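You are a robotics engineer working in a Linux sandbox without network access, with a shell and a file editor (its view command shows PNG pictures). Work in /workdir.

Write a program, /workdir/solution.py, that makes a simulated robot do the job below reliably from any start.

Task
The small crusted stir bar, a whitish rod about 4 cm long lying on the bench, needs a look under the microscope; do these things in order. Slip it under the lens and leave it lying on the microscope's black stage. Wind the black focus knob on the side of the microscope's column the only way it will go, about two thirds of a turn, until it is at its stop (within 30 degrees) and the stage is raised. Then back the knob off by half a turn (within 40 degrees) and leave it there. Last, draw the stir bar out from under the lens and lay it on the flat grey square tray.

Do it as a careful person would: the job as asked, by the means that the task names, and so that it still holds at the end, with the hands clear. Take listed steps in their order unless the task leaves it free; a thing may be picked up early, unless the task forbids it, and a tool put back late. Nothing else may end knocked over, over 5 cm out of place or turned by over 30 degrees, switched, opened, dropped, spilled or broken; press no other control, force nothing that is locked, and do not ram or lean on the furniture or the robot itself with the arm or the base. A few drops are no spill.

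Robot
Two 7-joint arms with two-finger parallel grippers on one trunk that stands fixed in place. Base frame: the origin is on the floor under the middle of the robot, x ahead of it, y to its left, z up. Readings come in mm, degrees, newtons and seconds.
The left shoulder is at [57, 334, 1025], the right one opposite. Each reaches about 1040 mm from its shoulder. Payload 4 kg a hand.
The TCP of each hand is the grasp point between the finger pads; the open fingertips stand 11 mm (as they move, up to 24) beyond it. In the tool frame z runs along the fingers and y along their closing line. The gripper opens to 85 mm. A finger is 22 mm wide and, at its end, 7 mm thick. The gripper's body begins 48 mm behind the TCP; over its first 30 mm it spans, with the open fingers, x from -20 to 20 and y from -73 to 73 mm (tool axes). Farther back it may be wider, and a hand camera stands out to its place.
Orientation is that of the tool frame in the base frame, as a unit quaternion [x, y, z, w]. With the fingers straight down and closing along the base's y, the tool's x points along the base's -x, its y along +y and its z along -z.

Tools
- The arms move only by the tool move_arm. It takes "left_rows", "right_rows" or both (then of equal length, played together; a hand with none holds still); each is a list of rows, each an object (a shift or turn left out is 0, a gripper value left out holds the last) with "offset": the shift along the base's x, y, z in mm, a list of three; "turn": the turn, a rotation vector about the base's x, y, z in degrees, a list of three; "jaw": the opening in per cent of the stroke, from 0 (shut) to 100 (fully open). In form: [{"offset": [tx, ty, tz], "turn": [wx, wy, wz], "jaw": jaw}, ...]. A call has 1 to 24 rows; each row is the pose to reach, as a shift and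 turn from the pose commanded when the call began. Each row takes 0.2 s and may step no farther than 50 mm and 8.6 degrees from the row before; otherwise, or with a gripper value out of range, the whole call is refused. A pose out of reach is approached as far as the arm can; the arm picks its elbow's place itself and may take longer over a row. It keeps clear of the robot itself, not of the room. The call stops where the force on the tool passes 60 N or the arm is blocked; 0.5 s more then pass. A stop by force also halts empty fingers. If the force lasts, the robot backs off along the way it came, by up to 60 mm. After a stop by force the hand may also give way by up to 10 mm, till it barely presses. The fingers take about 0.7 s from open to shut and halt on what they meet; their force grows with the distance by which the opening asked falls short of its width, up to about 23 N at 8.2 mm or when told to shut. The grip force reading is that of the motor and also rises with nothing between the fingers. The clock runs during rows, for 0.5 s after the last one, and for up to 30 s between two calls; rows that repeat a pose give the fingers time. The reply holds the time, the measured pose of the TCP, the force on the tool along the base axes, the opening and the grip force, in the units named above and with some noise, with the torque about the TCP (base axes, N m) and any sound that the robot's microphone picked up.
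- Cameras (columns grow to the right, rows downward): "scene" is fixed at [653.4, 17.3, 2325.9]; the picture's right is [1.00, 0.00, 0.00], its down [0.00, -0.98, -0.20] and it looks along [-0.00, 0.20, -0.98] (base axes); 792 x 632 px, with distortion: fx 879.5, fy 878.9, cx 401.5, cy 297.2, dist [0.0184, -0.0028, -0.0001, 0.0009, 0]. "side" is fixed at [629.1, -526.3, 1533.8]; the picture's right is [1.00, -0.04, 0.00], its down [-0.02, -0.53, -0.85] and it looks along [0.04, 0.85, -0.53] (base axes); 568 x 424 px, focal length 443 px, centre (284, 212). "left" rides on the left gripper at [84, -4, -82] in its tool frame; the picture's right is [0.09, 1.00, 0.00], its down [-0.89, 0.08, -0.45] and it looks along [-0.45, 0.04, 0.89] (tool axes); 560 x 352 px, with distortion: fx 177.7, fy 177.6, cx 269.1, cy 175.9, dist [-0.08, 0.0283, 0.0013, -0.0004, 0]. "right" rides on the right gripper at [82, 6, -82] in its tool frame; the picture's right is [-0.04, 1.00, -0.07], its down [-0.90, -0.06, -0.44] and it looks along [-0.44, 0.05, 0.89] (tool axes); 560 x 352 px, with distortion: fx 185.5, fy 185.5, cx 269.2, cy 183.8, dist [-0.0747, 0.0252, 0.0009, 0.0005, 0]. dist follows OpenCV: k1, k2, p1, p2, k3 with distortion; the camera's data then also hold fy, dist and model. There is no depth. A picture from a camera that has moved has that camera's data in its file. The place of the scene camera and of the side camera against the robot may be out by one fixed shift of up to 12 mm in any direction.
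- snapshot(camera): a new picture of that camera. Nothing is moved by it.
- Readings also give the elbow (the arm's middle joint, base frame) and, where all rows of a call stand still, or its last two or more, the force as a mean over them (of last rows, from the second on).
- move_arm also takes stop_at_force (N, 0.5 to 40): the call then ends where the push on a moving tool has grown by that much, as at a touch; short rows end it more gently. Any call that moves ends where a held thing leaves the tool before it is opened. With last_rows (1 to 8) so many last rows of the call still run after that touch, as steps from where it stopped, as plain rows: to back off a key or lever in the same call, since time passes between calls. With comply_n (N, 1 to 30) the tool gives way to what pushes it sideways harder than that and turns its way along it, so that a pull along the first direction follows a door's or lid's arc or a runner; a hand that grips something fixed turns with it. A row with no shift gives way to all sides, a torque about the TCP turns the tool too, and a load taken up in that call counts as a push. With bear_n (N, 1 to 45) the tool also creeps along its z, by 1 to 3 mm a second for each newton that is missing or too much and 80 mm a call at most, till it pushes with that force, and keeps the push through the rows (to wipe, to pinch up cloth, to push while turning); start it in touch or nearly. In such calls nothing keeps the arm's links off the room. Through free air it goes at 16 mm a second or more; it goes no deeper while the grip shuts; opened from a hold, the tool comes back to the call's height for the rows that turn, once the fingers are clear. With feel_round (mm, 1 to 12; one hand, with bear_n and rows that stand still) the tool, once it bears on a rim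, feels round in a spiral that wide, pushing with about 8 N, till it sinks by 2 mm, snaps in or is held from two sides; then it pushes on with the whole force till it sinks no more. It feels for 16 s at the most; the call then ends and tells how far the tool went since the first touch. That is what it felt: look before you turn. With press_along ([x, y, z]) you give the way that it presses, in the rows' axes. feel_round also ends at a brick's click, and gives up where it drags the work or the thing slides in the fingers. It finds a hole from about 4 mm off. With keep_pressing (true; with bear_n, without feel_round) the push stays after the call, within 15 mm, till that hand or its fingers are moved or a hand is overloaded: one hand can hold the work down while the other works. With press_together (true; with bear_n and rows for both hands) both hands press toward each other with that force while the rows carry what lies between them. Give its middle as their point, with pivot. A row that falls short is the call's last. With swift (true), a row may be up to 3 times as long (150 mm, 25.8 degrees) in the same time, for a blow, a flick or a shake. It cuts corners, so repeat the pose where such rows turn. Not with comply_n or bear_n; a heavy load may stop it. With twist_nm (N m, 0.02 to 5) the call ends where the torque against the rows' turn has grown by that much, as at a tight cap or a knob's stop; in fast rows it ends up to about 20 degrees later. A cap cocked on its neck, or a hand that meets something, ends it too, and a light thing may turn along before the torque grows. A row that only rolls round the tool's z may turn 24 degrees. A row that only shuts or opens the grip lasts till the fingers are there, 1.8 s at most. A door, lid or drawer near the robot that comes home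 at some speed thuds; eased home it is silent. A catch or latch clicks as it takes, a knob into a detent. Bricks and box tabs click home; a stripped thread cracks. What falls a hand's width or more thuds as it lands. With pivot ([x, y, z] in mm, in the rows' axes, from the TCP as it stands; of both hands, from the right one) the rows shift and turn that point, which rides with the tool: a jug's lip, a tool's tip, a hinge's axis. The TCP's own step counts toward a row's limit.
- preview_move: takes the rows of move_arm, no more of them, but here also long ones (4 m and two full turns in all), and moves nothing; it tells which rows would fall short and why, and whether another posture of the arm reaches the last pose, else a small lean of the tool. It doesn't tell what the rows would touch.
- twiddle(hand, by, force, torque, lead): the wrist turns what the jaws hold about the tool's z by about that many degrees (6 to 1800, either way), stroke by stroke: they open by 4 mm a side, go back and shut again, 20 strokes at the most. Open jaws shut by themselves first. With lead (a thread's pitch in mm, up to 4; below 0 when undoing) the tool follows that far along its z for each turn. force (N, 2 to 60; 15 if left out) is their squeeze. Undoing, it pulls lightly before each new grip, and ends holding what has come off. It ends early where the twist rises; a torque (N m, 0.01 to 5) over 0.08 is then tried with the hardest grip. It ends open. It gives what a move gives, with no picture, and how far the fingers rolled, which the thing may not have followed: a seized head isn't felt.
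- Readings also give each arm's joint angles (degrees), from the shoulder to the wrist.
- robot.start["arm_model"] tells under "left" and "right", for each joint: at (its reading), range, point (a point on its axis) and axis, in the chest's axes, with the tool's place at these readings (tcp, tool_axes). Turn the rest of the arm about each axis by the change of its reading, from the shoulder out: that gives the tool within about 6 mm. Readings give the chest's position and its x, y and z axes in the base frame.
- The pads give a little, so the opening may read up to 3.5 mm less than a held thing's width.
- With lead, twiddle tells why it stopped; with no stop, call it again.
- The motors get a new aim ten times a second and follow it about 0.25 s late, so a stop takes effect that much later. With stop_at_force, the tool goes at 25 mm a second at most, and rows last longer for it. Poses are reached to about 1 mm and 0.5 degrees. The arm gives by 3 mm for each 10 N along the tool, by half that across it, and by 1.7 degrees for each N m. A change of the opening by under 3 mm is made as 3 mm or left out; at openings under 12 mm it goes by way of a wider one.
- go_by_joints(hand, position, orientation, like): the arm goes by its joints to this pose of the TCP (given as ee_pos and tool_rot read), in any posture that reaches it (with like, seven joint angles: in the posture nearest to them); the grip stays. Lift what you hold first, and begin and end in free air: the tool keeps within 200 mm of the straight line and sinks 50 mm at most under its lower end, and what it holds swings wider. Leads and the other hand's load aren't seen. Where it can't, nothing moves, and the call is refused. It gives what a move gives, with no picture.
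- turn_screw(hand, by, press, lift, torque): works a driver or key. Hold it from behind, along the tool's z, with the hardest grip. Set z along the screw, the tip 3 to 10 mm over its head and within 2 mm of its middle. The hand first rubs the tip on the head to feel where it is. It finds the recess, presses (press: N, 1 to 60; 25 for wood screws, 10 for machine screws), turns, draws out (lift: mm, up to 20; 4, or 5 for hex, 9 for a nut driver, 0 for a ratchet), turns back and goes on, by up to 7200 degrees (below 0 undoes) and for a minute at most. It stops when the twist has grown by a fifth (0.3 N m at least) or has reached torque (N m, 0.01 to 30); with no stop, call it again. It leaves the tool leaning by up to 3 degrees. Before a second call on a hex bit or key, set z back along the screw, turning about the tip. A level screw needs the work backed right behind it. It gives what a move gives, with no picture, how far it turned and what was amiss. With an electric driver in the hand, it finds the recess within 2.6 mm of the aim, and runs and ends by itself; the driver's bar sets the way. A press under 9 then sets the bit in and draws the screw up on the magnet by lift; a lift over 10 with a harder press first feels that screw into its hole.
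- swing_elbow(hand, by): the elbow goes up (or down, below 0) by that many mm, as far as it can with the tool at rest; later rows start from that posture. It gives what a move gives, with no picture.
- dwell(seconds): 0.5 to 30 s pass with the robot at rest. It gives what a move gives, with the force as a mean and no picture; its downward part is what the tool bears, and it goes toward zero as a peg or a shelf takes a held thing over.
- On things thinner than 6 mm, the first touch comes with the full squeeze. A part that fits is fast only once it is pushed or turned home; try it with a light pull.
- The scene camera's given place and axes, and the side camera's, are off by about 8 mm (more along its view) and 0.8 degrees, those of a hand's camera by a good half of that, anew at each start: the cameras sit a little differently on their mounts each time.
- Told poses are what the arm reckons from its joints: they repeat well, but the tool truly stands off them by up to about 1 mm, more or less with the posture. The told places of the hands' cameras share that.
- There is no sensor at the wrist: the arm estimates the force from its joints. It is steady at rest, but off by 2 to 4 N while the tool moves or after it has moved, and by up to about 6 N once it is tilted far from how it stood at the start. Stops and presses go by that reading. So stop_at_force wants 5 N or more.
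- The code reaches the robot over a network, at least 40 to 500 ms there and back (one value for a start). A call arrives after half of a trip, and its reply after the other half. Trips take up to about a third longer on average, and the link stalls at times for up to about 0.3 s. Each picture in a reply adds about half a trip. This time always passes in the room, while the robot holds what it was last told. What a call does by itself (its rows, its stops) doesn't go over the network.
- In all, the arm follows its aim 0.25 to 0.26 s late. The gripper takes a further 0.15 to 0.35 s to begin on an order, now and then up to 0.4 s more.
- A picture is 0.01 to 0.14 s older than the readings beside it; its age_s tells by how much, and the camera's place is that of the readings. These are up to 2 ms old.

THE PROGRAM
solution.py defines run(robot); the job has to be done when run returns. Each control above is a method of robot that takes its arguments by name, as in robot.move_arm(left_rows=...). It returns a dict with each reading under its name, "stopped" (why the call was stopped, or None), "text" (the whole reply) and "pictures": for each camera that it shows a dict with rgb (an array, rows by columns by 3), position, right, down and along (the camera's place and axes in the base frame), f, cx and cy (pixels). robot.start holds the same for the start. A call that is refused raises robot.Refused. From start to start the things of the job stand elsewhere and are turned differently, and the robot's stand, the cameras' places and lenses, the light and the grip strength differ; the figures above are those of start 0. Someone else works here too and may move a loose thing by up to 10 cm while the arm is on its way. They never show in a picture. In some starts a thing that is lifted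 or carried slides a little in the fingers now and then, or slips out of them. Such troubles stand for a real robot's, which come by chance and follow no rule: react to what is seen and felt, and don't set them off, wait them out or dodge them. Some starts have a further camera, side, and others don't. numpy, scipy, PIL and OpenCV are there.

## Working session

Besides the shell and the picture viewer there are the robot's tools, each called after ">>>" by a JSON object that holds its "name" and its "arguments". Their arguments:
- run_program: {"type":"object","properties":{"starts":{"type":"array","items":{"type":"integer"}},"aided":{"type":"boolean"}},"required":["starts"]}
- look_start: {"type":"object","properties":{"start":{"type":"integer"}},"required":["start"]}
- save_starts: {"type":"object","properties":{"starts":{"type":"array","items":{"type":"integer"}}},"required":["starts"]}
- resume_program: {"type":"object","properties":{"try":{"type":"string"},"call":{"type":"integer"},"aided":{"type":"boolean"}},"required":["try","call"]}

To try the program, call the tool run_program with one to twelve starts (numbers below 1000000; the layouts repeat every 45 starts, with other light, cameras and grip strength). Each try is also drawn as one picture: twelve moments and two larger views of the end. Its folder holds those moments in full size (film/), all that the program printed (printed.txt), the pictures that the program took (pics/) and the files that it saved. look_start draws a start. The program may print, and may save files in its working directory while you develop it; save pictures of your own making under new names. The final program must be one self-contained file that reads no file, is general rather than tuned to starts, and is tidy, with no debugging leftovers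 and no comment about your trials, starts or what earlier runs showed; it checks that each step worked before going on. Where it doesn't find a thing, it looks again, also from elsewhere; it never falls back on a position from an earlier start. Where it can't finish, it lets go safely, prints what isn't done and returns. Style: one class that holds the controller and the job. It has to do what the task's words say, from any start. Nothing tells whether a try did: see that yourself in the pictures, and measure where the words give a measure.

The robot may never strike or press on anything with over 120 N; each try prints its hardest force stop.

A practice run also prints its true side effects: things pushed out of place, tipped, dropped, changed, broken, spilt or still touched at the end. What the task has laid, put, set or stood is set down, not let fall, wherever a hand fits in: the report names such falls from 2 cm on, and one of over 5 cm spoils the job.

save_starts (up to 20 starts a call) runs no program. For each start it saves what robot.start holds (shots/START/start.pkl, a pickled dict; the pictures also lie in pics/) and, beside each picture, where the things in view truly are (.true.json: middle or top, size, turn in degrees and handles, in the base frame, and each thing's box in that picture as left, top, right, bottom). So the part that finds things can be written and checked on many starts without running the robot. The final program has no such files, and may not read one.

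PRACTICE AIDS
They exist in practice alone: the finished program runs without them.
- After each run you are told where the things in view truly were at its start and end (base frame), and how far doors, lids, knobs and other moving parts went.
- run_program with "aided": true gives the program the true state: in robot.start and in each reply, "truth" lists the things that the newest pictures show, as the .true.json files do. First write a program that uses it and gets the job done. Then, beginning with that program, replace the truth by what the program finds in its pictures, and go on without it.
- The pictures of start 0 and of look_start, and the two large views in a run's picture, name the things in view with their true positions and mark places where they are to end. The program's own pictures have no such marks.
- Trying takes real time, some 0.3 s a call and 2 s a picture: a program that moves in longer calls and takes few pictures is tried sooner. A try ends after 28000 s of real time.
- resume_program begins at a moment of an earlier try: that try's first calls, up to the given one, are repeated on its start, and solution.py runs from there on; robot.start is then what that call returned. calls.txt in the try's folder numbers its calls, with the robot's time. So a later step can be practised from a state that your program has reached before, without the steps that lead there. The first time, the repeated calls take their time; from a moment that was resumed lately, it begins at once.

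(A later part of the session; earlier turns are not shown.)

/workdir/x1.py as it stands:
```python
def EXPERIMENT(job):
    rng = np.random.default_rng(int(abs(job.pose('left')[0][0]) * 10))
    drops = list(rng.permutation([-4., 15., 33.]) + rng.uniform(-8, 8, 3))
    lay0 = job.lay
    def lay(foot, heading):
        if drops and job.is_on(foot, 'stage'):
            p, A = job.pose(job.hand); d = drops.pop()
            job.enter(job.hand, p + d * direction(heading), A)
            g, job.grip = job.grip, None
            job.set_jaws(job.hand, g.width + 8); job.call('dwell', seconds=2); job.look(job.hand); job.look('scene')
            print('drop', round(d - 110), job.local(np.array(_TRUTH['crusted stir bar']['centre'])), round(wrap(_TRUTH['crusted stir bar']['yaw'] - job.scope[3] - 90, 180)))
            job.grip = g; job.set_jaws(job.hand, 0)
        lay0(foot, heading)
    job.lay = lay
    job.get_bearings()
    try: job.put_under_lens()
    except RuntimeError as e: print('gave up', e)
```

>>> {"name": "run_program", "arguments": {"starts": [34,6], "aided": true}}

```text
start 34: the program crashed; ended at 85 s after 42 calls; force stops 0; side effects: none; picture: runs/015_start34/film.png
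truly, at the start (base frame, mm): crusted stir bar middle [674.0, -86.0, 855.0], turned -11.0 degrees; microscope stage top [876.0, -9.0, 981.0], turned -113.0 degrees; microscope focus knob middle [949.0, -98.0, 1001.0], turned to -0.0 degrees (shut 0.0, open 240.0); slide tray top [567.0, -57.0, 855.0], turned -18.0 degrees; purple lens cloth middle [547.0, -224.0, 854.0], its own corners [[495.0, -294.0, 857.0], [611.0, -275.0, 854.0], [598.0, -157.0, 856.0], [481.0, -177.0, 854.0]], 100% lying open; slide tray middle [567.0, -57.0, 854.0], turned -18.0 degrees; agar plate middle [535.0, 275.0, 859.0], turned -106.0 degrees; electroporation cuvette middle [530.0, -470.0, 876.0], turned -126.0 degrees
truly, at the end (base frame, mm): crusted stir bar middle [674.0, -86.0, 855.0], turned -11.0 degrees; microscope stage top [876.0, -9.0, 981.0], turned -113.0 degrees; microscope focus knob middle [949.0, -98.0, 1001.0], turned to -0.0 degrees (shut 0.0, open 240.0); slide tray top [567.0, -57.0, 855.0], turned -18.0 degrees; microscope power switch middle [750.0, -33.0, 888.0], turned to -10.0 degrees (shut -10.0, open 10.0); slide tray middle [567.0, -57.0, 854.0], turned -18.0 degrees; microscope capture key middle [806.0, 95.0, 887.0], slid to -0.0 (shut 0.0, open 2.0); microscope stage carriage middle [888.0, -14.0, 970.0], slid to -0.0 (shut 0.0, open 4.0); microscope middle [885.0, -13.0, 1081.0], turned -113.0 degrees; purple lens cloth middle [547.0, -224.0, 854.0], its own corners [[495.0, -294.0, 857.0], [611.0, -275.0, 854.0], [598.0, -157.0, 856.0], [481.0, -177.0, 854.0]], 100% lying open; agar plate middle [535.0, 275.0, 859.0], turned -106.0 degrees; agar plate middle [751.0, 341.0, 890.0], turned 35.0 degrees; agar plate middle [751.0, 338.0, 874.0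], turned -2.0 degrees; agar plate middle [751.0, 341.0, 859.0], turned -39.0 degrees; microscope plug middle [1066.0, -60.0, 1001.0], turned -91.0 degrees; microscope cord middle [1037.0, -62.0, 883.0]
truly, parts that move: microscope focus knob turns from 0 (shut) to 240 (open) degrees: -0 at the start, -0 to -0 on the way, -0 at the end; colony counter power switch turns from -10 (shut) to 10 (open) degrees: -10 at the start, -10 to -10 on the way, -10 at the end; electroporator voltage dial turns from 0 (shut) to 240 (open) degrees: 0 at the start, 0 to 0 on the way, 0 at the end; electroporator pulse key slides from 0 (shut) to 2 (open) mm: -0 at the start, -0 to -0 on the way, -0 at the end; electroporator power switch turns from -10 (shut) to 10 (open) degrees: -10 at the start, -10 to -10 on the way, -10 at the end; microscope capture key slides from 0 (shut) to 2 (open) mm: -0 at the start, -0 to -0 on the way, -0 at the end; microscope power switch turns from -10 (shut) to 10 (open) degrees: -10 at the start, -10 to -10 on the way, -10 at the end; microscope stage carriage slides from 0 (shut) to 4 (open) mm: -0 at the start, -0 to -0 on the way, -0 at the end
Traceback (most recent call last):
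  File "solution.py", line 1362, in run
    EXPERIMENT(job) if 'EXPERIMENT' in globals() else job.run()
    ~~~~~~~~~~^^^^^
  File "solution.py", line 1385, in EXPERIMENT
    job.attempt(low)
    ~~~~~~~~~~~^^^^^
  File "solution.py", line 554, in attempt
    if advance():
       ~~~~~~~^^
  File "solution.py", line 1382, in low
    job.fetch(True, lambda f: False)
    ~~~~~~~~~^^^^^^^^^^^^^^^^^^^^^^^
  File "solution.py", line 1143, in fetch
    self.pick(*self.choose_grip(for_lens))
    ~~~~~~~~~^^^^^^^^^^^^^^^^^^^^^^^^^^^^^
  File "solution.py", line 1374, in pick
    if job.is_on(aim, 'stage'): print(' true', *where(), 'seen', job.local(job.bar[0]).round()[:2], round(wrap(job.bar[1] - job.scope[3] - 90, 180)), hand[0], round(wrap(heading - job.scope[3] - 90)), tuple(grip[:3]))
       ^^^^^^^^^
AttributeError: 'StirBarJob' object has no attribute 'is_on'. Did you mean: 'is_at'?

start 6: the program crashed; ended at 90 s after 42 calls; force stops 0; side effects: none; picture: runs/015_start6/film.png
truly, at the start (base frame, mm): crusted stir bar middle [624.0, -223.0, 847.0], turned 126.0 degrees; microscope stage top [710.0, -624.0, 973.0], turned -158.0 degrees; microscope focus knob middle [701.0, -739.0, 993.0], turned to -0.0 degrees (shut 0.0, open 240.0); slide tray top [448.0, -453.0, 847.0], turned -32.0 degrees; slide tray middle [448.0, -453.0, 846.0], turned -32.0 degrees; purple lens cloth middle [324.0, -550.0, 846.0], its own corners [[238.0, -564.0, 848.0], [335.0, -631.0, 846.0], [407.0, -537.0, 847.0], [310.0, -470.0, 846.0]], 100% lying open; microscope power switch middle [603.0, -553.0, 879.0], turned to -10.0 degrees (shut -10.0, open 10.0); microscope stage carriage middle [715.0, -637.0, 962.0], slid to -0.0 (shut 0.0, open 4.0);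 microscope middle [714.0, -633.0, 1073.0], turned -158.0 degrees; microscope capture key middle [733.0, -501.0, 878.0], slid to -0.0 (shut 0.0, open 2.0); electroporation cuvette middle [235.0, -700.0, 867.0], turned -144.0 degrees; agar plate middle [682.0, -165.0, 850.0], turned -172.0 degrees
truly, at the end (base frame, mm): crusted stir bar middle [624.0, -223.0, 847.0], turned 126.0 degrees; microscope stage top [710.0, -624.0, 973.0], turned -158.0 degrees; microscope focus knob middle [701.0, -739.0, 993.0], turned to -0.0 degrees (shut 0.0, open 240.0); slide tray top [448.0, -453.0, 847.0], turned -32.0 degrees; agar plate middle [682.0, -165.0, 850.0], turned -172.0 degrees; slide tray middle [448.0, -453.0, 846.0], turned -32.0 degrees; agar plate middle [841.0, -259.0, 881.0], turned 48.0 degrees; agar plate middle [841.0, -262.0, 866.0], turned 11.0 degrees; agar plate middle [841.0, -259.0, 850.0], turned -26.0 degrees; microscope capture key middle [733.0, -501.0, 878.0], slid to -0.0 (shut 0.0, open 2.0); microscope power switch middle [603.0, -553.0, 879.0], turned to -10.0 degrees (shut -10.0, open 10.0); colony counter power switch middle [955.0, -121.0, 894.0], turned to -10.0 degrees (shut -10.0, open 10.0)
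truly, parts that move: microscope focus knob turns from 0 (shut) to 240 (open) degrees: -0 at the start, -0 to -0 on the way, -0 at the end; microscope power switch turns from -10 (shut) to 10 (open) degrees: -10 at the start, -10 to -10 on the way, -10 at the end; microscope stage carriage slides from 0 (shut) to 4 (open) mm: -0 at the start, -0 to -0 on the way, -0 at the end; microscope capture key slides from 0 (shut) to 2 (open) mm: -0 at the start, -0 to -0 on the way, -0 at the end; electroporator voltage dial turns from 0 (shut) to 240 (open) degrees: 0 at the start, 0 to 0 on the way, 0 at the end; electroporator pulse key slides from 0 (shut) to 2 (open) mm: -0 at the start, -0 to -0 on the way, -0 at the end; electroporator lid turns from 0 (shut) to 92 (open) degrees: -0 at the start, -0 to -0 on the way, -0 at the end; electroporator power switch turns from -10 (shut) to 10 (open) degrees: -10 at the start, -10 to -10 on the way, -10 at the end
Traceback (most recent call last):
  File "solution.py", line 1362, in run
    EXPERIMENT(job) if 'EXPERIMENT' in globals() else job.run()
    ~~~~~~~~~~^^^^^
  File "solution.py", line 1385, in EXPERIMENT
    job.attempt(low)
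    ~~~~~~~~~~~^^^^^
  File "solution.py", line 554, in attempt
    if advance():
       ~~~~~~~^^
  File "solution.py", line 1382, in low
    job.fetch(True, lambda f: False)
    ~~~~~~~~~^^^^^^^^^^^^^^^^^^^^^^^
  File "solution.py", line 1143, in fetch
    self.pick(*self.choose_grip(for_lens))
    ~~~~~~~~~^^^^^^^^^^^^^^^^^^^^^^^^^^^^^
  File "solution.py", line 1374, in pick
    if job.is_on(aim, 'stage'): print(' true', *where(), 'seen', job.local(job.bar[0]).round()[:2], round(wrap(job.bar[1] - job.scope[3] - 90, 180)), hand[0], round(wrap(heading - job.scope[3] - 90)), tuple(grip[:3]))
       ^^^^^^^^^
AttributeError: 'StirBarJob' object has no attribute 'is_on'. Did you mean: 'is_at'?
```

```bash
cd /workdir && sed -i "s/job.is_on(aim, *'stage')/job.is_on_stage(aim)/" x1.py x2.py && grep -n "is_on" x1.py x2.py hooks.py; cat x2.py; wc -l main.py hooks.py
```

```text
x1.py:6:        if drops and job.is_on(foot, 'stage'):
x2.py:8:        if job.is_on_stage(aim): print(' true', *where(), 'seen', job.local(job.bar[0]).round()[:2], round(wrap(job.bar[1] - job.scope[3] - 90, 180)), hand[0], round(wrap(heading - job.scope[3] - 90)), tuple(grip[:3]))
def EXPERIMENT(job):
    def where():
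        job.look(job.hand); t = _TRUTH['crusted stir bar']
        return job.local(np.array(t['centre'])).round().astype(int).tolist()[:2], round(wrap(t['yaw'] - job.scope[3] - 90, 180))
    job.get_bearings(); first = job.hand
    pick0 = job.pick
    def pick(hand, aim, heading, grip):
        if job.is_on_stage(aim): print(' true', *where(), 'seen', job.local(job.bar[0]).round()[:2], round(wrap(job.bar[1] - job.scope[3] - 90, 180)), hand[0], round(wrap(heading - job.scope[3] - 90)), tuple(grip[:3]))
        pick0(hand, aim, heading, grip)
    job.pick = pick
    for x, y in TARGETS:
        if job.hand != first:
            job.put_down(); job.use_hand(first)
        if job.grip: job.put_down()
        def low():
            job.fetch(True, lambda f: False)
            if fits_under_lens(job.grip): return True
            job.put_down()
        job.attempt(low)
        foot = job.point([x, -12, 0]); h = job.scope[3] + 90
        job.travel(job.hand, *job.approach(foot, h, job.grip)[0]); job.lay(foot, h)
        g = Grip(0., 15, 24, 0.); job.set_jaws(job.hand, 0)
        for p in job.approach(foot, h, g): job.enter(job.hand, *p)
        job.touch_down(foot[2], 6, 1.2)
        p, A = job.pose(job.hand); d = min(y + 17, 56)
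        job.move(job.hand, p + d * direction(h), A, step=4)
        if y + 17 > d:
            job.move(job.hand, p + (d - 15) * direction(h), A); job.move(job.hand, p + (d + 3) * direction(h), A, step=20)
        job.withdraw(job.hand); job.bar = None
        try: job.attempt(lambda: job.fetch(False, lambda f: False))
        except RuntimeError as e: print('gave up', e); return
        job.look(job.hand); p, A = job.pose(job.hand); print('held', (np.array(_TRUTH['crusted stir bar']['centre']) - p) @ A, job.opening(job.hand))
    job.put_down(); job.park()
TARGETS = [(-18, 45), (-24, 45), (2, 28), (-2, 18), (-12, 38)]
 1299 main.py
   67 hooks.py
 1366 total
```

```bash
cd /workdir && grep -n "^def \|^class \|    def " main.py
```

```text
23:def turn_about(axis, angle):
27:def turn_vector(matrix):
31:def direction(heading):
35:def heading_of(vector):
39:def wrap(angle, period=360.0):
43:def attitude(heading, tilt):
49:def box(xs, ys, zs):
53:def prism(half_x, outline):
57:def cylinder(axis, ends, centre, radius, sides=10):
62:def faces(corners):
67:def gap(points, bodies):
72:def grid(half, step):
78:def routes(start, goal):
91:def on_panel(xs, ups, heights=(0.0,)):
147:def fits_under_lens(grip):
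152:def fingertip(opening):
157:def hand_parts(opening):
177:def hand_points(opening):
194:def camera_pose(view, error=None):
201:def distort(view, x, y):
210:def project(view, points, error=None):
219:def sight_line(view, pixel):
228:def sample(image, pixels):
232:def flatten(view, points):
239:def neutral_colours(rgb):
246:def best_matches(image, step, headings, rate, count):
257:        def mean(x, y, length, width):
272:def outline_samples(view, corners, eye, axes):
288:def hidden_by(body, eye, points, margin=2.0):
296:def nearest_edges(view, points, ways, polarity, reach):
312:def microscope_edges(view, pose, reach):
330:def fit_microscope(views, pose, pose_doubt, mount_doubt, reaches):
341:    def misses(change):
348:    def costs(change, scale):
359:def guess_microscope(view):
387:def find_bench_edge(view, foot):
402:def crust_map(view, points, step, smear):
412:def find_bars(view, centre, half, step):
414:    def rate(mean):
443:def find_trays(view, centre, half, step):
445:    def rate(mean):
467:def find_clutter(view, points):
481:def read_pointer(view, origin, frame):
495:class StirBarJob:
496:    def __init__(self, robot):
526:    def run(self):
545:    def clear_hands(self):
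550:    def attempt(self, advance):
562:    def call(self, control, **arguments):
574:    def pose(self, hand):
579:    def opening(self, hand):
582:    def joints(self, hand):
585:    def shoulder(self, hand):
589:    def wrist(self, hand, tcp, axes):
593:    def reckon(self, hand, joints):
602:    def posture(self, hand, tcp, axes, nods=(1, -1)):
617:    def set_jaws(self, hand, opening):
621:    def follow(self, hand, poses, **guard):
631:    def move(self, hand, goal, goal_axes, step=15.0, **guard):
639:    def enter(self, hand, tcp, axes):
646:    def withdraw(self, hand, keep=0):
652:    def hand_cloud(self, tcp, axes, opening):
655:    def read_map(self, layer, points):
659:    def room(self, tcp, axes, opening):
666:    def choose_route(self, hand, start, goal):
683:    def go(self, hand, tcp, axes, nods=(1, -1)):
699:    def is_at(self, hand, tcp, axes):
703:    def drawn_in(self, hand, heading):
706:    def travel(self, hand, tcp, axes, nods=(1, -1)):
715:    def park(self, hands=HANDS):
722:    def point(self, local):
726:    def local(self, points):
729:    def on_bench(self, point):
732:    def under_lens(self):
735:    def is_on_stage(self, point):
738:    def inset(self, points):
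742:    def look(self, camera):
765:    def spot_microscope(self, view):
774:    def vantages(self):
784:    def find_microscope(self):
789:    def survey_poses(self, hand):
791:        def poses(heading):
796:        def strain(heading):
804:    def survey(self, hand):
817:    def check_microscope(self, hand):
829:    def able_hands(self):
834:    def use_hand(self, hand):
839:    def get_bearings(self):
850:    def is_in_the_open(self, view, points):
858:    def spot_tray(self, view):
867:    def take_overview(self):
881:    def map_heights(self, views):
895:    def spot_bar(self, view, near, half):
902:    def inspect(self, place):
927:    def inspect_stage(self):
940:    def likely_places(self):
955:    def find_bar(self):
963:    def holding(self, foot, heading, grip, back=0.0, height=0.0):
969:    def approach(self, foot, heading, grip):
974:    def awkwardness(self, hand, foot, heading, grip):
996:    def crookedness(self, hand, foot, heading):
1000:    def choose_heading(self, foot, grip):
1010:    def ways_to_grip(self, foot, along):
1026:    def ways_to_rake(self, foot, along):
1032:    def choose_grip(self, for_lens):
1048:    def touch_down(self, floor, slack, ease):
1062:    def look_again(self, foot, along):
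1075:    def pick(self, hand, aim, heading, grip):
1103:    def lay(self, foot, heading):
1115:    def carry(self, foot):
1121:    def put_down(self):
1137:    def fetch(self, for_lens, is_there):
1146:    def put_under_lens(self):
1147:        def is_there(foot):
1150:        def advance():
1163:    def put_on_tray(self):
1164:        def is_there(foot):
1170:        def advance():
1182:    def knob_pose(self, slant, turn, back=0.0):
1188:    def plan_strokes(self):
1192:        def fits(slant, turn):
1206:    def reach_knob(self):
1220:    def leave_knob(self):
1225:    def read_knob(self, turned):
1236:    def stroke(self, angle):
1259:    def work_knob(self, next_angle):
1261:        def advance():
1280:    def wind_knob(self):
1281:        def next_angle(way):
1292:    def back_knob_off(self):
1298:def run(robot):
```

```bash
cd /workdir && sed -i "s/job.is_on(foot, *'stage')/job.is_on_stage(foot)/" x1.py && cat main.py hooks.py x2.py > solution.py && python -c "import ast;ast.parse(open('solution.py').read())" && cat hooks.py
```

```text
# ======================= development hooks
import pickle, time, sys, traceback
np.set_printoptions(precision=1, suppress=True, linewidth=220)
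_LOG = []; _TRUTH = {}; _LINES = []; _print = print
def _say(*a): _LINES.append(' '.join(map(str, a)))
def print(*a):
    _say('##', *a)
    if a[0] != 'Done:' or 'tray' in a[1] and 'lay' in a[1]: _print(*a)
def _upd(rep):
    tr = rep.get('truth')
    if tr:
        if isinstance(tr, dict): tr = tr.get('things', [])
        for t in tr: _TRUTH[t['name']] = t
def _who():
    names = [f.name for f in traceback.extract_stack() if not f.name.startswith(('_', '<'))]
    names = names[len(names) - 1 - names[::-1].index('run') + 1:] if 'run' in names else names
    return '/'.join(n for n in names if n not in ('attempt', 'advance', 'follow', 'fetch', 'work_knob'))
_call0 = StirBarJob.call
def _call(self, control, **a):
    try:
        return _call0(self, control, **a)
    finally:
        r = self.readings; _upd(r)
        if control not in ('snapshot', 'dwell'):
            h = a.get('hand') or ('left' if 'left_rows' in a else 'right')
            extra = ''
            if 'like' in a: extra = ' dq %.0f' % np.abs(self.joints(h) - a['like']).max()
            tail = r['text'].split('chest axes')[-1].split('\n', 1)[1:]
            _say('  %5.1f %s %s' % (r['t'], h[0], _who()), self.pose(h)[0], 'F', np.array(r[h + '_contact_force']), 'T', np.round(r[h + '_ft_torque'], 2).tolist(), 'w', r[h + '_gripper_width'],
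                  'q', self.joints(h).round().astype(int), 'ez %d' % r[h + '_elbow'][2], extra, (r['stopped'] or (tail[0] if tail and 'truth' not in tail[0] else ''))[:110])
StirBarJob.call = _call
_look0 = StirBarJob.look
def _look(self, camera):
    v = _look0(self, camera)
    _LOG.append(dict(tag=_who(), cam=camera, view={k: (x.copy() if isinstance(x, np.ndarray) else x) for k, x in v.items() if k not in ('colour', 'grey', 'clear')},
                     clear=v['clear'].astype(bool), scope=None if self.scope is None else self.scope.copy(), truth=dict(_TRUTH), t=self.readings['t'],
                     state={k: x for k, x in self.readings.items() if k not in ('pictures', 'text', 'truth')}))
    _say('  look', len(_LOG) - 1, camera, _who())
    return v
StirBarJob.look = _look
def _trace(name, show, owner=None):
    f = getattr(owner, name) if owner else globals()[name]
    def _g(*a, **k):
        t0 = time.process_time(); out = f(*a, **k); _say('  ' + name, show(a, out), '(%.1fs)' % (time.process_time() - t0)); return out
    if owner: setattr(owner, name, _g)
    else: globals()[name] = _g
_trace('fit_microscope', lambda a, o: f'{len(a[0])} {o[0]} share {o[1]:.2f} mount {a[0][0]["mount"]}')
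_trace('find_bars', lambda a, o: [(round(float(b[0]), 2), b[1].round(1).tolist(), round(b[2])) for b in o[:3]])
_trace('find_trays', lambda a, o: [(round(float(b[0]), 2), b[1].round().tolist(), round(b[2])) for b in o[:3]])
_trace('read_pointer', lambda a, o: (o, _TRUTH.get('microscope focus knob', {}).get('now')))
_trace('choose_grip', lambda a, o: o, StirBarJob)
_trace('choose_heading', lambda a, o: o, StirBarJob)
_trace('plan_strokes', lambda a, o: (a[0].slant, a[0].sweep), StirBarJob)
_trace('stroke', lambda a, o: 'asked %.0f wound %.0f stalls %d' % (a[1], a[0].wound, a[0].stalls), StirBarJob)
_MAPS = []
_trace('map_heights', lambda a, o: (_MAPS.append((a[0].cells[0,0], a[0].heights.astype(np.float16), a[0].leeway.astype(np.float16))), a[0].bar)[1], StirBarJob)
def run(robot):
    _upd(robot.start)
    try:
        job = StirBarJob(robot)
        EXPERIMENT(job) if 'EXPERIMENT' in globals() else job.run()
    finally:
        for e in _LOG: e['view']['rgb'] = cv2.imencode('.png', e['view']['rgb'])[1]; e['clear'] = cv2.imencode('.png', e['clear'].astype(np.uint8))[1]
        open('trace.txt', 'w').write('\n'.join(_LINES) + '\n')
        pickle.dump(dict(log=_LOG, maps=_MAPS), open('log.pkl', 'wb'))
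```

>>> {"name": "run_program", "arguments": {"starts": [34,6], "aided": true}}

```text
start 34: the program ran to its end; ended at 774 s after 395 calls; force stops 0; side effects: none; picture: runs/016_start34/film.png
truly, at the start (base frame, mm): crusted stir bar middle [674.0, -86.0, 855.0], turned -11.0 degrees; microscope stage top [876.0, -9.0, 981.0], turned -113.0 degrees; microscope focus knob middle [949.0, -98.0, 1001.0], turned to -0.0 degrees (shut 0.0, open 240.0); slide tray top [567.0, -57.0, 855.0], turned -18.0 degrees; purple lens cloth middle [547.0, -224.0, 854.0], its own corners [[495.0, -294.0, 857.0], [611.0, -275.0, 854.0], [598.0, -157.0, 856.0], [481.0, -177.0, 854.0]], 100% lying open; slide tray middle [567.0, -57.0, 854.0], turned -18.0 degrees; agar plate middle [535.0, 275.0, 859.0], turned -106.0 degrees; electroporation cuvette middle [530.0, -470.0, 876.0], turned -126.0 degrees
truly, at the end (base frame, mm): crusted stir bar middle [703.0, 175.0, 855.0], turned 11.0 degrees; microscope stage top [876.0, -9.0, 981.0], turned -113.0 degrees; microscope focus knob middle [949.0, -98.0, 1001.0], turned to -0.0 degrees (shut 0.0, open 240.0); slide tray top [567.0, -57.0, 855.0], turned -18.0 degrees
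truly, parts that move: microscope focus knob turns from 0 (shut) to 240 (open) degrees: -0 at the start, -0 to -0 on the way, -0 at the end; colony counter power switch turns from -10 (shut) to 10 (open) degrees: -10 at the start, -10 to -10 on the way, -10 at the end; electroporator voltage dial turns from 0 (shut) to 240 (open) degrees: 0 at the start, 0 to 0 on the way, 0 at the end; electroporator pulse key slides from 0 (shut) to 2 (open) mm: -0 at the start, -0 to -0 on the way, -0 at the end; electroporator power switch turns from -10 (shut) to 10 (open) degrees: -10 at the start, -10 to -10 on the way, -10 at the end; microscope capture key slides from 0 (shut) to 2 (open) mm: -0 at the start, -0 to -0 on the way, -0 at the end; microscope power switch turns from -10 (shut) to 10 (open) degrees: -10 at the start, -10 to -10 on the way, -10 at the end; microscope stage carriage slides from 0 (shut) to 4 (open) mm: -0 at the start, -0 to -0 on the way, -0 at the end
 true [35, 14] 2 seen [36. 14.] 1 l 1 (8.0, 21, 4)
held [-6.1 -0.7 27.3] 8.4
 true [-25, 43] -1 seen [-25.  42.] 0 l -32 (8.0, 15, 4)
held [-4.7  0.7 31.8] 8.4
 true [3, 29] 0 seen [ 3. 22.] -2 l 6 (8.0, 15, 8)
held [-3.2  1.2 38.6] 8.7
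 true [-3, 19] 0 seen [-2. 18.] 1 l 1 (8.0, 15, 4)
held [-5.4 -0.8 28.1] 8.4
 true [-12, 39] 0 seen [-13.  38.] 3 l -36 (40.0, 12, -5)
Trying again: the stir bar had to be drawn out of a tight spot first.
 true [-51, -16] 0 seen [-51. -15.] 1 l 1 (8.0, 28, 4)
held [-5.8  0.2 25.7] 8.4

start 6: the program ran to its end; ended at 902 s after 435 calls; force stops 0; side effects: none; picture: runs/016_start6/film.png
truly, at the start (base frame, mm): crusted stir bar middle [624.0, -223.0, 847.0], turned 126.0 degrees; microscope stage top [710.0, -624.0, 973.0], turned -158.0 degrees; microscope focus knob middle [701.0, -739.0, 993.0], turned to -0.0 degrees (shut 0.0, open 240.0); slide tray top [448.0, -453.0, 847.0], turned -32.0 degrees; slide tray middle [448.0, -453.0, 846.0], turned -32.0 degrees; purple lens cloth middle [324.0, -550.0, 846.0], its own corners [[238.0, -564.0, 848.0], [335.0, -631.0, 846.0], [407.0, -537.0, 847.0], [310.0, -470.0, 846.0]], 100% lying open; microscope power switch middle [603.0, -553.0, 879.0], turned to -10.0 degrees (shut -10.0, open 10.0); microscope stage carriage middle [715.0, -637.0, 962.0], slid to -0.0 (shut 0.0, open 4.0); microscope middle [714.0, -633.0, 1073.0], turned -158.0 degrees; microscope capture key middle [733.0, -501.0, 878.0], slid to -0.0 (shut 0.0, open 2.0); electroporation cuvette middle [235.0, -700.0, 867.0], turned -144.0 degrees; agar plate middle [682.0, -165.0, 850.0], turned -172.0 degrees
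truly, at the end (base frame, mm): crusted stir bar middle [716.0, -373.0, 847.0], turned 177.0 degrees; microscope stage top [710.0, -624.0, 973.0], turned -158.0 degrees; microscope focus knob middle [701.0, -739.0, 993.0], turned to -0.0 degrees (shut 0.0, open 240.0); slide tray top [448.0, -453.0, 847.0], turned -32.0 degrees; electroporation cuvette middle [235.0, -700.0, 867.0], turned -144.0 degrees; electroporator voltage dial middle [165.0, -866.0, 902.0], turned to 0.0 degrees (shut 0.0, open 240.0); purple lens cloth middle [324.0, -550.0, 846.0], its own corners [[238.0, -564.0, 848.0], [335.0, -631.0, 846.0], [407.0, -537.0, 847.0], [310.0, -470.0, 846.0]], 100% lying open; electroporator pulse key middle [115.0, -922.0, 888.0], slid to -0.0 (shut 0.0, open 2.0); electroporator lid middle [227.0, -1015.0, 947.0], turned to -0.0 degrees (shut 0.0, open 92.0); slide tray middle [448.0, -453.0, 846.0], turned -32.0 degrees; electroporator power switch middle [72.0, -963.0, 889.0], turned to -10.0 degrees (shut -10.0, open 10.0); electroporator middle [188.0, -974.0, 880.0], turned -136.0 degrees
truly, parts that move: microscope focus knob turns from 0 (shut) to 240 (open) degrees: -0 at the start, -0 to -0 on the way, -0 at the end; microscope power switch turns from -10 (shut) to 10 (open) degrees: -10 at the start, -10 to -10 on the way, -10 at the end; microscope stage carriage slides from 0 (shut) to 4 (open) mm: -0 at the start, -0 to -0 on the way, -0 at the end; microscope capture key slides from 0 (shut) to 2 (open) mm: -0 at the start, -0 to -0 on the way, -0 at the end; electroporator voltage dial turns from 0 (shut) to 240 (open) degrees: 0 at the start, 0 to 0 on the way, 0 at the end; electroporator pulse key slides from 0 (shut) to 2 (open) mm: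 -0 at the start, -0 to -0 on the way, -0 at the end; electroporator lid turns from 0 (shut) to 92 (open) degrees: -0 at the start, -0 to -0 on the way, -0 at the end; electroporator power switch turns from -10 (shut) to 10 (open) degrees: -10 at the start, -10 to -10 on the way, -10 at the end
 true [6, 28] 1 seen [ 6. 31.] 2 r 58 (8.0, 15, 4)
held [-6.  -0.5 34.8] 8.6
 true [-23, 45] 1 seen [-24.  39.] 10 r 0 (40.0, 12, -5)
Trying again: the stir bar had to be drawn out of a tight spot first.
 true [-22, 6] 1 seen [-22.   8.] 2 r 2 (8.0, 21, 4)
held [-8.5  0.1 23.8] 8.6
 true [4, 30] 1 seen [ 4. 33.] 1 r 57 (8.0, 15, 8)
held [-4.1 -0.2 39.4] 8.6
 true [0, 19] 1 seen [ 1. 21.] 1 r 1 (8.0, 15, 8)
held [-7.1 -0.4 29.1] 8.6
 true [-14, 40] 0 seen [-12.  41.] 0 r 78 (52.0, 12, -5)
Trying again: the stir bar had to be drawn out of a tight spot first.
 true [24, 31] 0 seen [24. 34.] 0 r 24 (8.0, 15, 4)
held [-7.5  0.3 26.6] 8.6
```

```bash
cd /workdir && cp main.py v6.py && cat main.py hooks.py > solution.py
```

```text
(no output)
```

>>> {"name": "run_program", "arguments": {"starts": [162,165,90,97]}}

```text
start 162: the program ran to its end; ended at 699 s after 372 calls; force stops 0; side effects: none; picture: runs/017_start162/film.png
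truly, at the start (base frame, mm): crusted stir bar middle [473.0, 153.0, 860.0], turned -104.0 degrees; microscope stage top [898.0, -4.0, 986.0], turned -110.0 degrees; microscope focus knob middle [977.0, -89.0, 1006.0], turned to -0.0 degrees (shut 0.0, open 240.0); slide tray top [618.0, -24.0, 860.0], turned 5.0 degrees; slide tray middle [618.0, -24.0, 859.0], turned 5.0 degrees; agar plate middle [667.0, 373.0, 864.0], turned -129.0 degrees; purple lens cloth middle [583.0, -240.0, 859.0], its own corners [[536.0, -313.0, 862.0], [651.0, -286.0, 859.0], [630.0, -170.0, 861.0], [515.0, -197.0, 859.0]], 100% lying open
truly, at the end (base frame, mm): crusted stir bar middle [619.0, -28.0, 864.0], turned -33.0 degrees; microscope stage top [898.0, -4.0, 987.0], turned -110.0 degrees; microscope focus knob middle [977.0, -89.0, 1006.0], turned to 69.3 degrees (shut 0.0, open 240.0); slide tray top [618.0, -24.0, 860.0], turned 5.0 degrees
truly, parts that move: microscope focus knob turns from 0 (shut) to 240 (open) degrees: -0 at the start, -0 to 240 on the way, 69.3 at the end; colony counter power switch turns from -10 (shut) to 10 (open) degrees: -10 at the start, -10 to -10 on the way, -10 at the end; electroporator voltage dial turns from 0 (shut) to 240 (open) degrees: 0 at the start, 0 to 0 on the way, 0 at the end; microscope power switch turns from -10 (shut) to 10 (open) degrees: -10 at the start, -10 to -10 on the way, -10 at the end; microscope capture key slides from 0 (shut) to 2 (open) mm: -0 at the start, -0 to -0 on the way, -0 at the end; microscope stage carriage slides from 0 (shut) to 4 (open) mm: -0 at the start, -0 to 4 on the way, 1.2 at the end; first microscope bench cabinet top drawer slides from 0 (shut) to 430 (open) mm: 0 at the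 start, 0 to 0 on the way, 0 at the end; electroporator lid turns from 0 (shut) to 92 (open) degrees: -0 at the start, -0 to -0 on the way, -0 at the end
Trying again: the knob doesn't follow the hand.
Trying again: the microscope wasn't where it was expected.
Trying again: the fingers felt no surface where it should be.
Done: lay the stir bar on the tray

start 165: the program ran to its end; ended at 482 s after 256 calls; force stops 0; side effects: none; picture: runs/017_start165/film.png
truly, at the start (base frame, mm): crusted stir bar middle [766.0, 322.0, 849.0], turned 108.0 degrees; microscope stage top [898.0, 53.0, 975.0], turned -113.0 degrees; microscope focus knob middle [973.0, -35.0, 995.0], turned to -0.0 degrees (shut 0.0, open 240.0); slide tray top [586.0, 127.0, 849.0], turned 8.0 degrees; purple lens cloth middle [572.0, -166.0, 848.0], its own corners [[521.0, -237.0, 851.0], [637.0, -216.0, 848.0], [622.0, -99.0, 850.0], [506.0, -120.0, 848.0]], 100% lying open; electroporation cuvette middle [553.0, -378.0, 870.0], turned -40.0 degrees; slide tray middle [586.0, 127.0, 848.0], turned 8.0 degrees
truly, at the end (base frame, mm): crusted stir bar middle [585.0, 126.0, 853.0], turned 124.0 degrees; microscope stage top [898.0, 53.0, 976.0], turned -113.0 degrees; microscope focus knob middle [973.0, -35.0, 995.0], turned to 66.0 degrees (shut 0.0, open 240.0); slide tray top [586.0, 127.0, 849.0], turned 8.0 degrees
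truly, parts that move: microscope focus knob turns from 0 (shut) to 240 (open) degrees: -0 at the start, -0 to 240 on the way, 66 at the end; electroporator voltage dial turns from 0 (shut) to 240 (open) degrees: 0 at the start, 0 to 0 on the way, 0 at the end; electroporator pulse key slides from 0 (shut) to 2 (open) mm: -0 at the start, -0 to -0 on the way, -0 at the end; electroporator power switch turns from -10 (shut) to 10 (open) degrees: -10 at the start, -10 to -10 on the way, -10 at the end; colony counter power switch turns from -10 (shut) to 10 (open) degrees: -10 at the start, -10 to -10 on the way, -10 at the end; microscope capture key slides from 0 (shut) to 2 (open) mm: -0 at the start, -0 to -0 on the way, -0 at the end; microscope power switch turns from -10 (shut) to 10 (open) degrees: -10 at the start, -10 to -10 on the way, -10 at the end; microscope stage carriage slides from 0 (shut) to 4 (open) mm: -0 at the start, -0 to 4 on the way, 1.1 at the end
Done: lay the stir bar on the tray

start 90: the program ran to its end; ended at 455 s after 279 calls; force stops 0; side effects: none; picture: runs/017_start90/film.png
truly, at the start (base frame, mm): crusted stir bar middle [805.0, 340.0, 854.0], turned -162.0 degrees; microscope stage top [913.0, 178.0, 979.0], turned -105.0 degrees; microscope focus knob middle [999.0, 100.0, 999.0], turned to -0.0 degrees (shut 0.0, open 240.0); slide tray top [600.0, 165.0, 853.0], turned -12.0 degrees; purple lens cloth middle [618.0, -81.0, 853.0], its own corners [[576.0, -158.0, 855.0], [689.0, -122.0, 853.0], [659.0, -7.0, 854.0], [546.0, -43.0, 852.0]], 100% lying open; electroporation cuvette middle [646.0, -208.0, 874.0], turned -107.0 degrees; slide tray middle [600.0, 165.0, 852.0], turned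 -12.0 degrees; agar plate middle [543.0, 503.0, 857.0], turned -75.0 degrees
truly, at the end (base frame, mm): crusted stir bar middle [595.0, 163.0, 858.0], turned -147.0 degrees; microscope stage top [913.0, 178.0, 980.0], turned -105.0 degrees; microscope focus knob middle [999.0, 100.0, 999.0], turned to 53.9 degrees (shut 0.0, open 240.0); slide tray top [600.0, 165.0, 853.0], turned -12.0 degrees
truly, parts that move: microscope focus knob turns from 0 (shut) to 240 (open) degrees: -0 at the start, -0 to 238.5 on the way, 53.9 at the end; colony counter power switch turns from -10 (shut) to 10 (open) degrees: -10 at the start, -10 to -10 on the way, -10 at the end; microscope capture key slides from 0 (shut) to 2 (open) mm: -0 at the start, -0 to -0 on the way, -0 at the end; microscope power switch turns from -10 (shut) to 10 (open) degrees: -10 at the start, -10 to -10 on the way, -10 at the end; microscope stage carriage slides from 0 (shut) to 4 (open) mm: -0 at the start, -0 to 4 on the way, 0.9 at the end; electroporator voltage dial turns from 0 (shut) to 240 (open) degrees: 0 at the start, 0 to 0 on the way, 0 at the end; electroporator lid turns from 0 (shut) to 92 (open) degrees: -0 at the start, -0 to -0 on the way, -0 at the end
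Done: lay the stir bar on the tray

start 97: the program ran to its end; ended at 605 s after 267 calls; force stops 0; side effects: none; picture: runs/017_start97/film.png
truly, at the start (base frame, mm): crusted stir bar middle [854.0, -256.0, 856.0], turned 55.0 degrees; microscope stage top [732.0, -502.0, 982.0], turned -155.0 degrees; microscope focus knob middle [727.0, -617.0, 1002.0], turned to -0.0 degrees (shut 0.0, open 240.0); slide tray top [552.0, -339.0, 856.0], turned -52.0 degrees; purple lens cloth middle [343.0, -443.0, 855.0], its own corners [[258.0, -460.0, 858.0], [358.0, -524.0, 855.0], [426.0, -427.0, 857.0], [326.0, -364.0, 855.0]], 100% lying open; microscope power switch middle [622.0, -435.0, 889.0], turned to -10.0 degrees (shut -10.0, open 10.0); electroporation cuvette middle [278.0, -569.0, 877.0], turned -150.0 degrees; slide tray middle [552.0, -339.0, 855.0], turned -52.0 degrees; microscope stage carriage middle [738.0, -514.0, 972.0], slid to -0.0 (shut 0.0, open 4.0); microscope middle [736.0, -511.0, 1082.0], turned -155.0 degrees; microscope capture key middle [750.0, -378.0, 888.0], slid to -0.0 (shut 0.0, open 2.0)
truly, at the end (base frame, mm): crusted stir bar middle [552.0, -342.0, 860.0], turned -47.0 degrees; microscope stage top [732.0, -502.0, 983.0], turned -155.0 degrees; microscope focus knob middle [727.0, -617.0, 1002.0], turned to 62.9 degrees (shut 0.0, open 240.0); slide tray top [552.0, -339.0, 856.0], turned -52.0 degrees; electroporator voltage dial middle [197.0, -765.0, 912.0], turned to 0.0 degrees (shut 0.0, open 240.0); electroporation cuvette middle [278.0, -569.0, 877.0], turned -150.0 degrees; electroporator pulse key middle [150.0, -823.0, 898.0], slid to -0.0 (shut 0.0, open 2.0); electroporator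 lid middle [265.0, -911.0, 957.0], turned to -0.0 degrees (shut 0.0, open 92.0); electroporator power switch middle [108.0, -866.0, 899.0], turned to -10.0 degrees (shut -10.0, open 10.0); electroporator middle [224.0, -872.0, 890.0], turned -133.0 degrees; purple lens cloth middle [343.0, -443.0, 855.0], its own corners [[258.0, -460.0, 858.0], [358.0, -524.0, 855.0], [426.0, -427.0, 857.0], [326.0, -364.0, 855.0]], 100% lying open
truly, parts that move: microscope focus knob turns from 0 (shut) to 240 (open) degrees: -0 at the start, -0 to 238.8 on the way, 62.9 at the end; microscope power switch turns from -10 (shut) to 10 (open) degrees: -10 at the start, -10 to -10 on the way, -10 at the end; microscope stage carriage slides from 0 (shut) to 4 (open) mm: -0 at the start, -0 to 4 on the way, 1 at the end; microscope capture key slides from 0 (shut) to 2 (open) mm: -0 at the start, -0 to -0 on the way, -0 at the end; electroporator lid turns from 0 (shut) to 92 (open) degrees: -0 at the start, -0 to -0 on the way, -0 at the end; electroporator voltage dial turns from 0 (shut) to 240 (open) degrees: 0 at the start, 0 to 0 on the way, 0 at the end; colony counter power switch turns from -10 (shut) to 10 (open) degrees: -10 at the start, -10 to -10 on the way, -10 at the end; colony counter magnifier turns from 0 (shut) to 100 (open) degrees: 0 at the start, 0 to 0 on the way, 0 at the end
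Trying again: the stir bar isn't where it was.
Done: lay the stir bar on the tray
```

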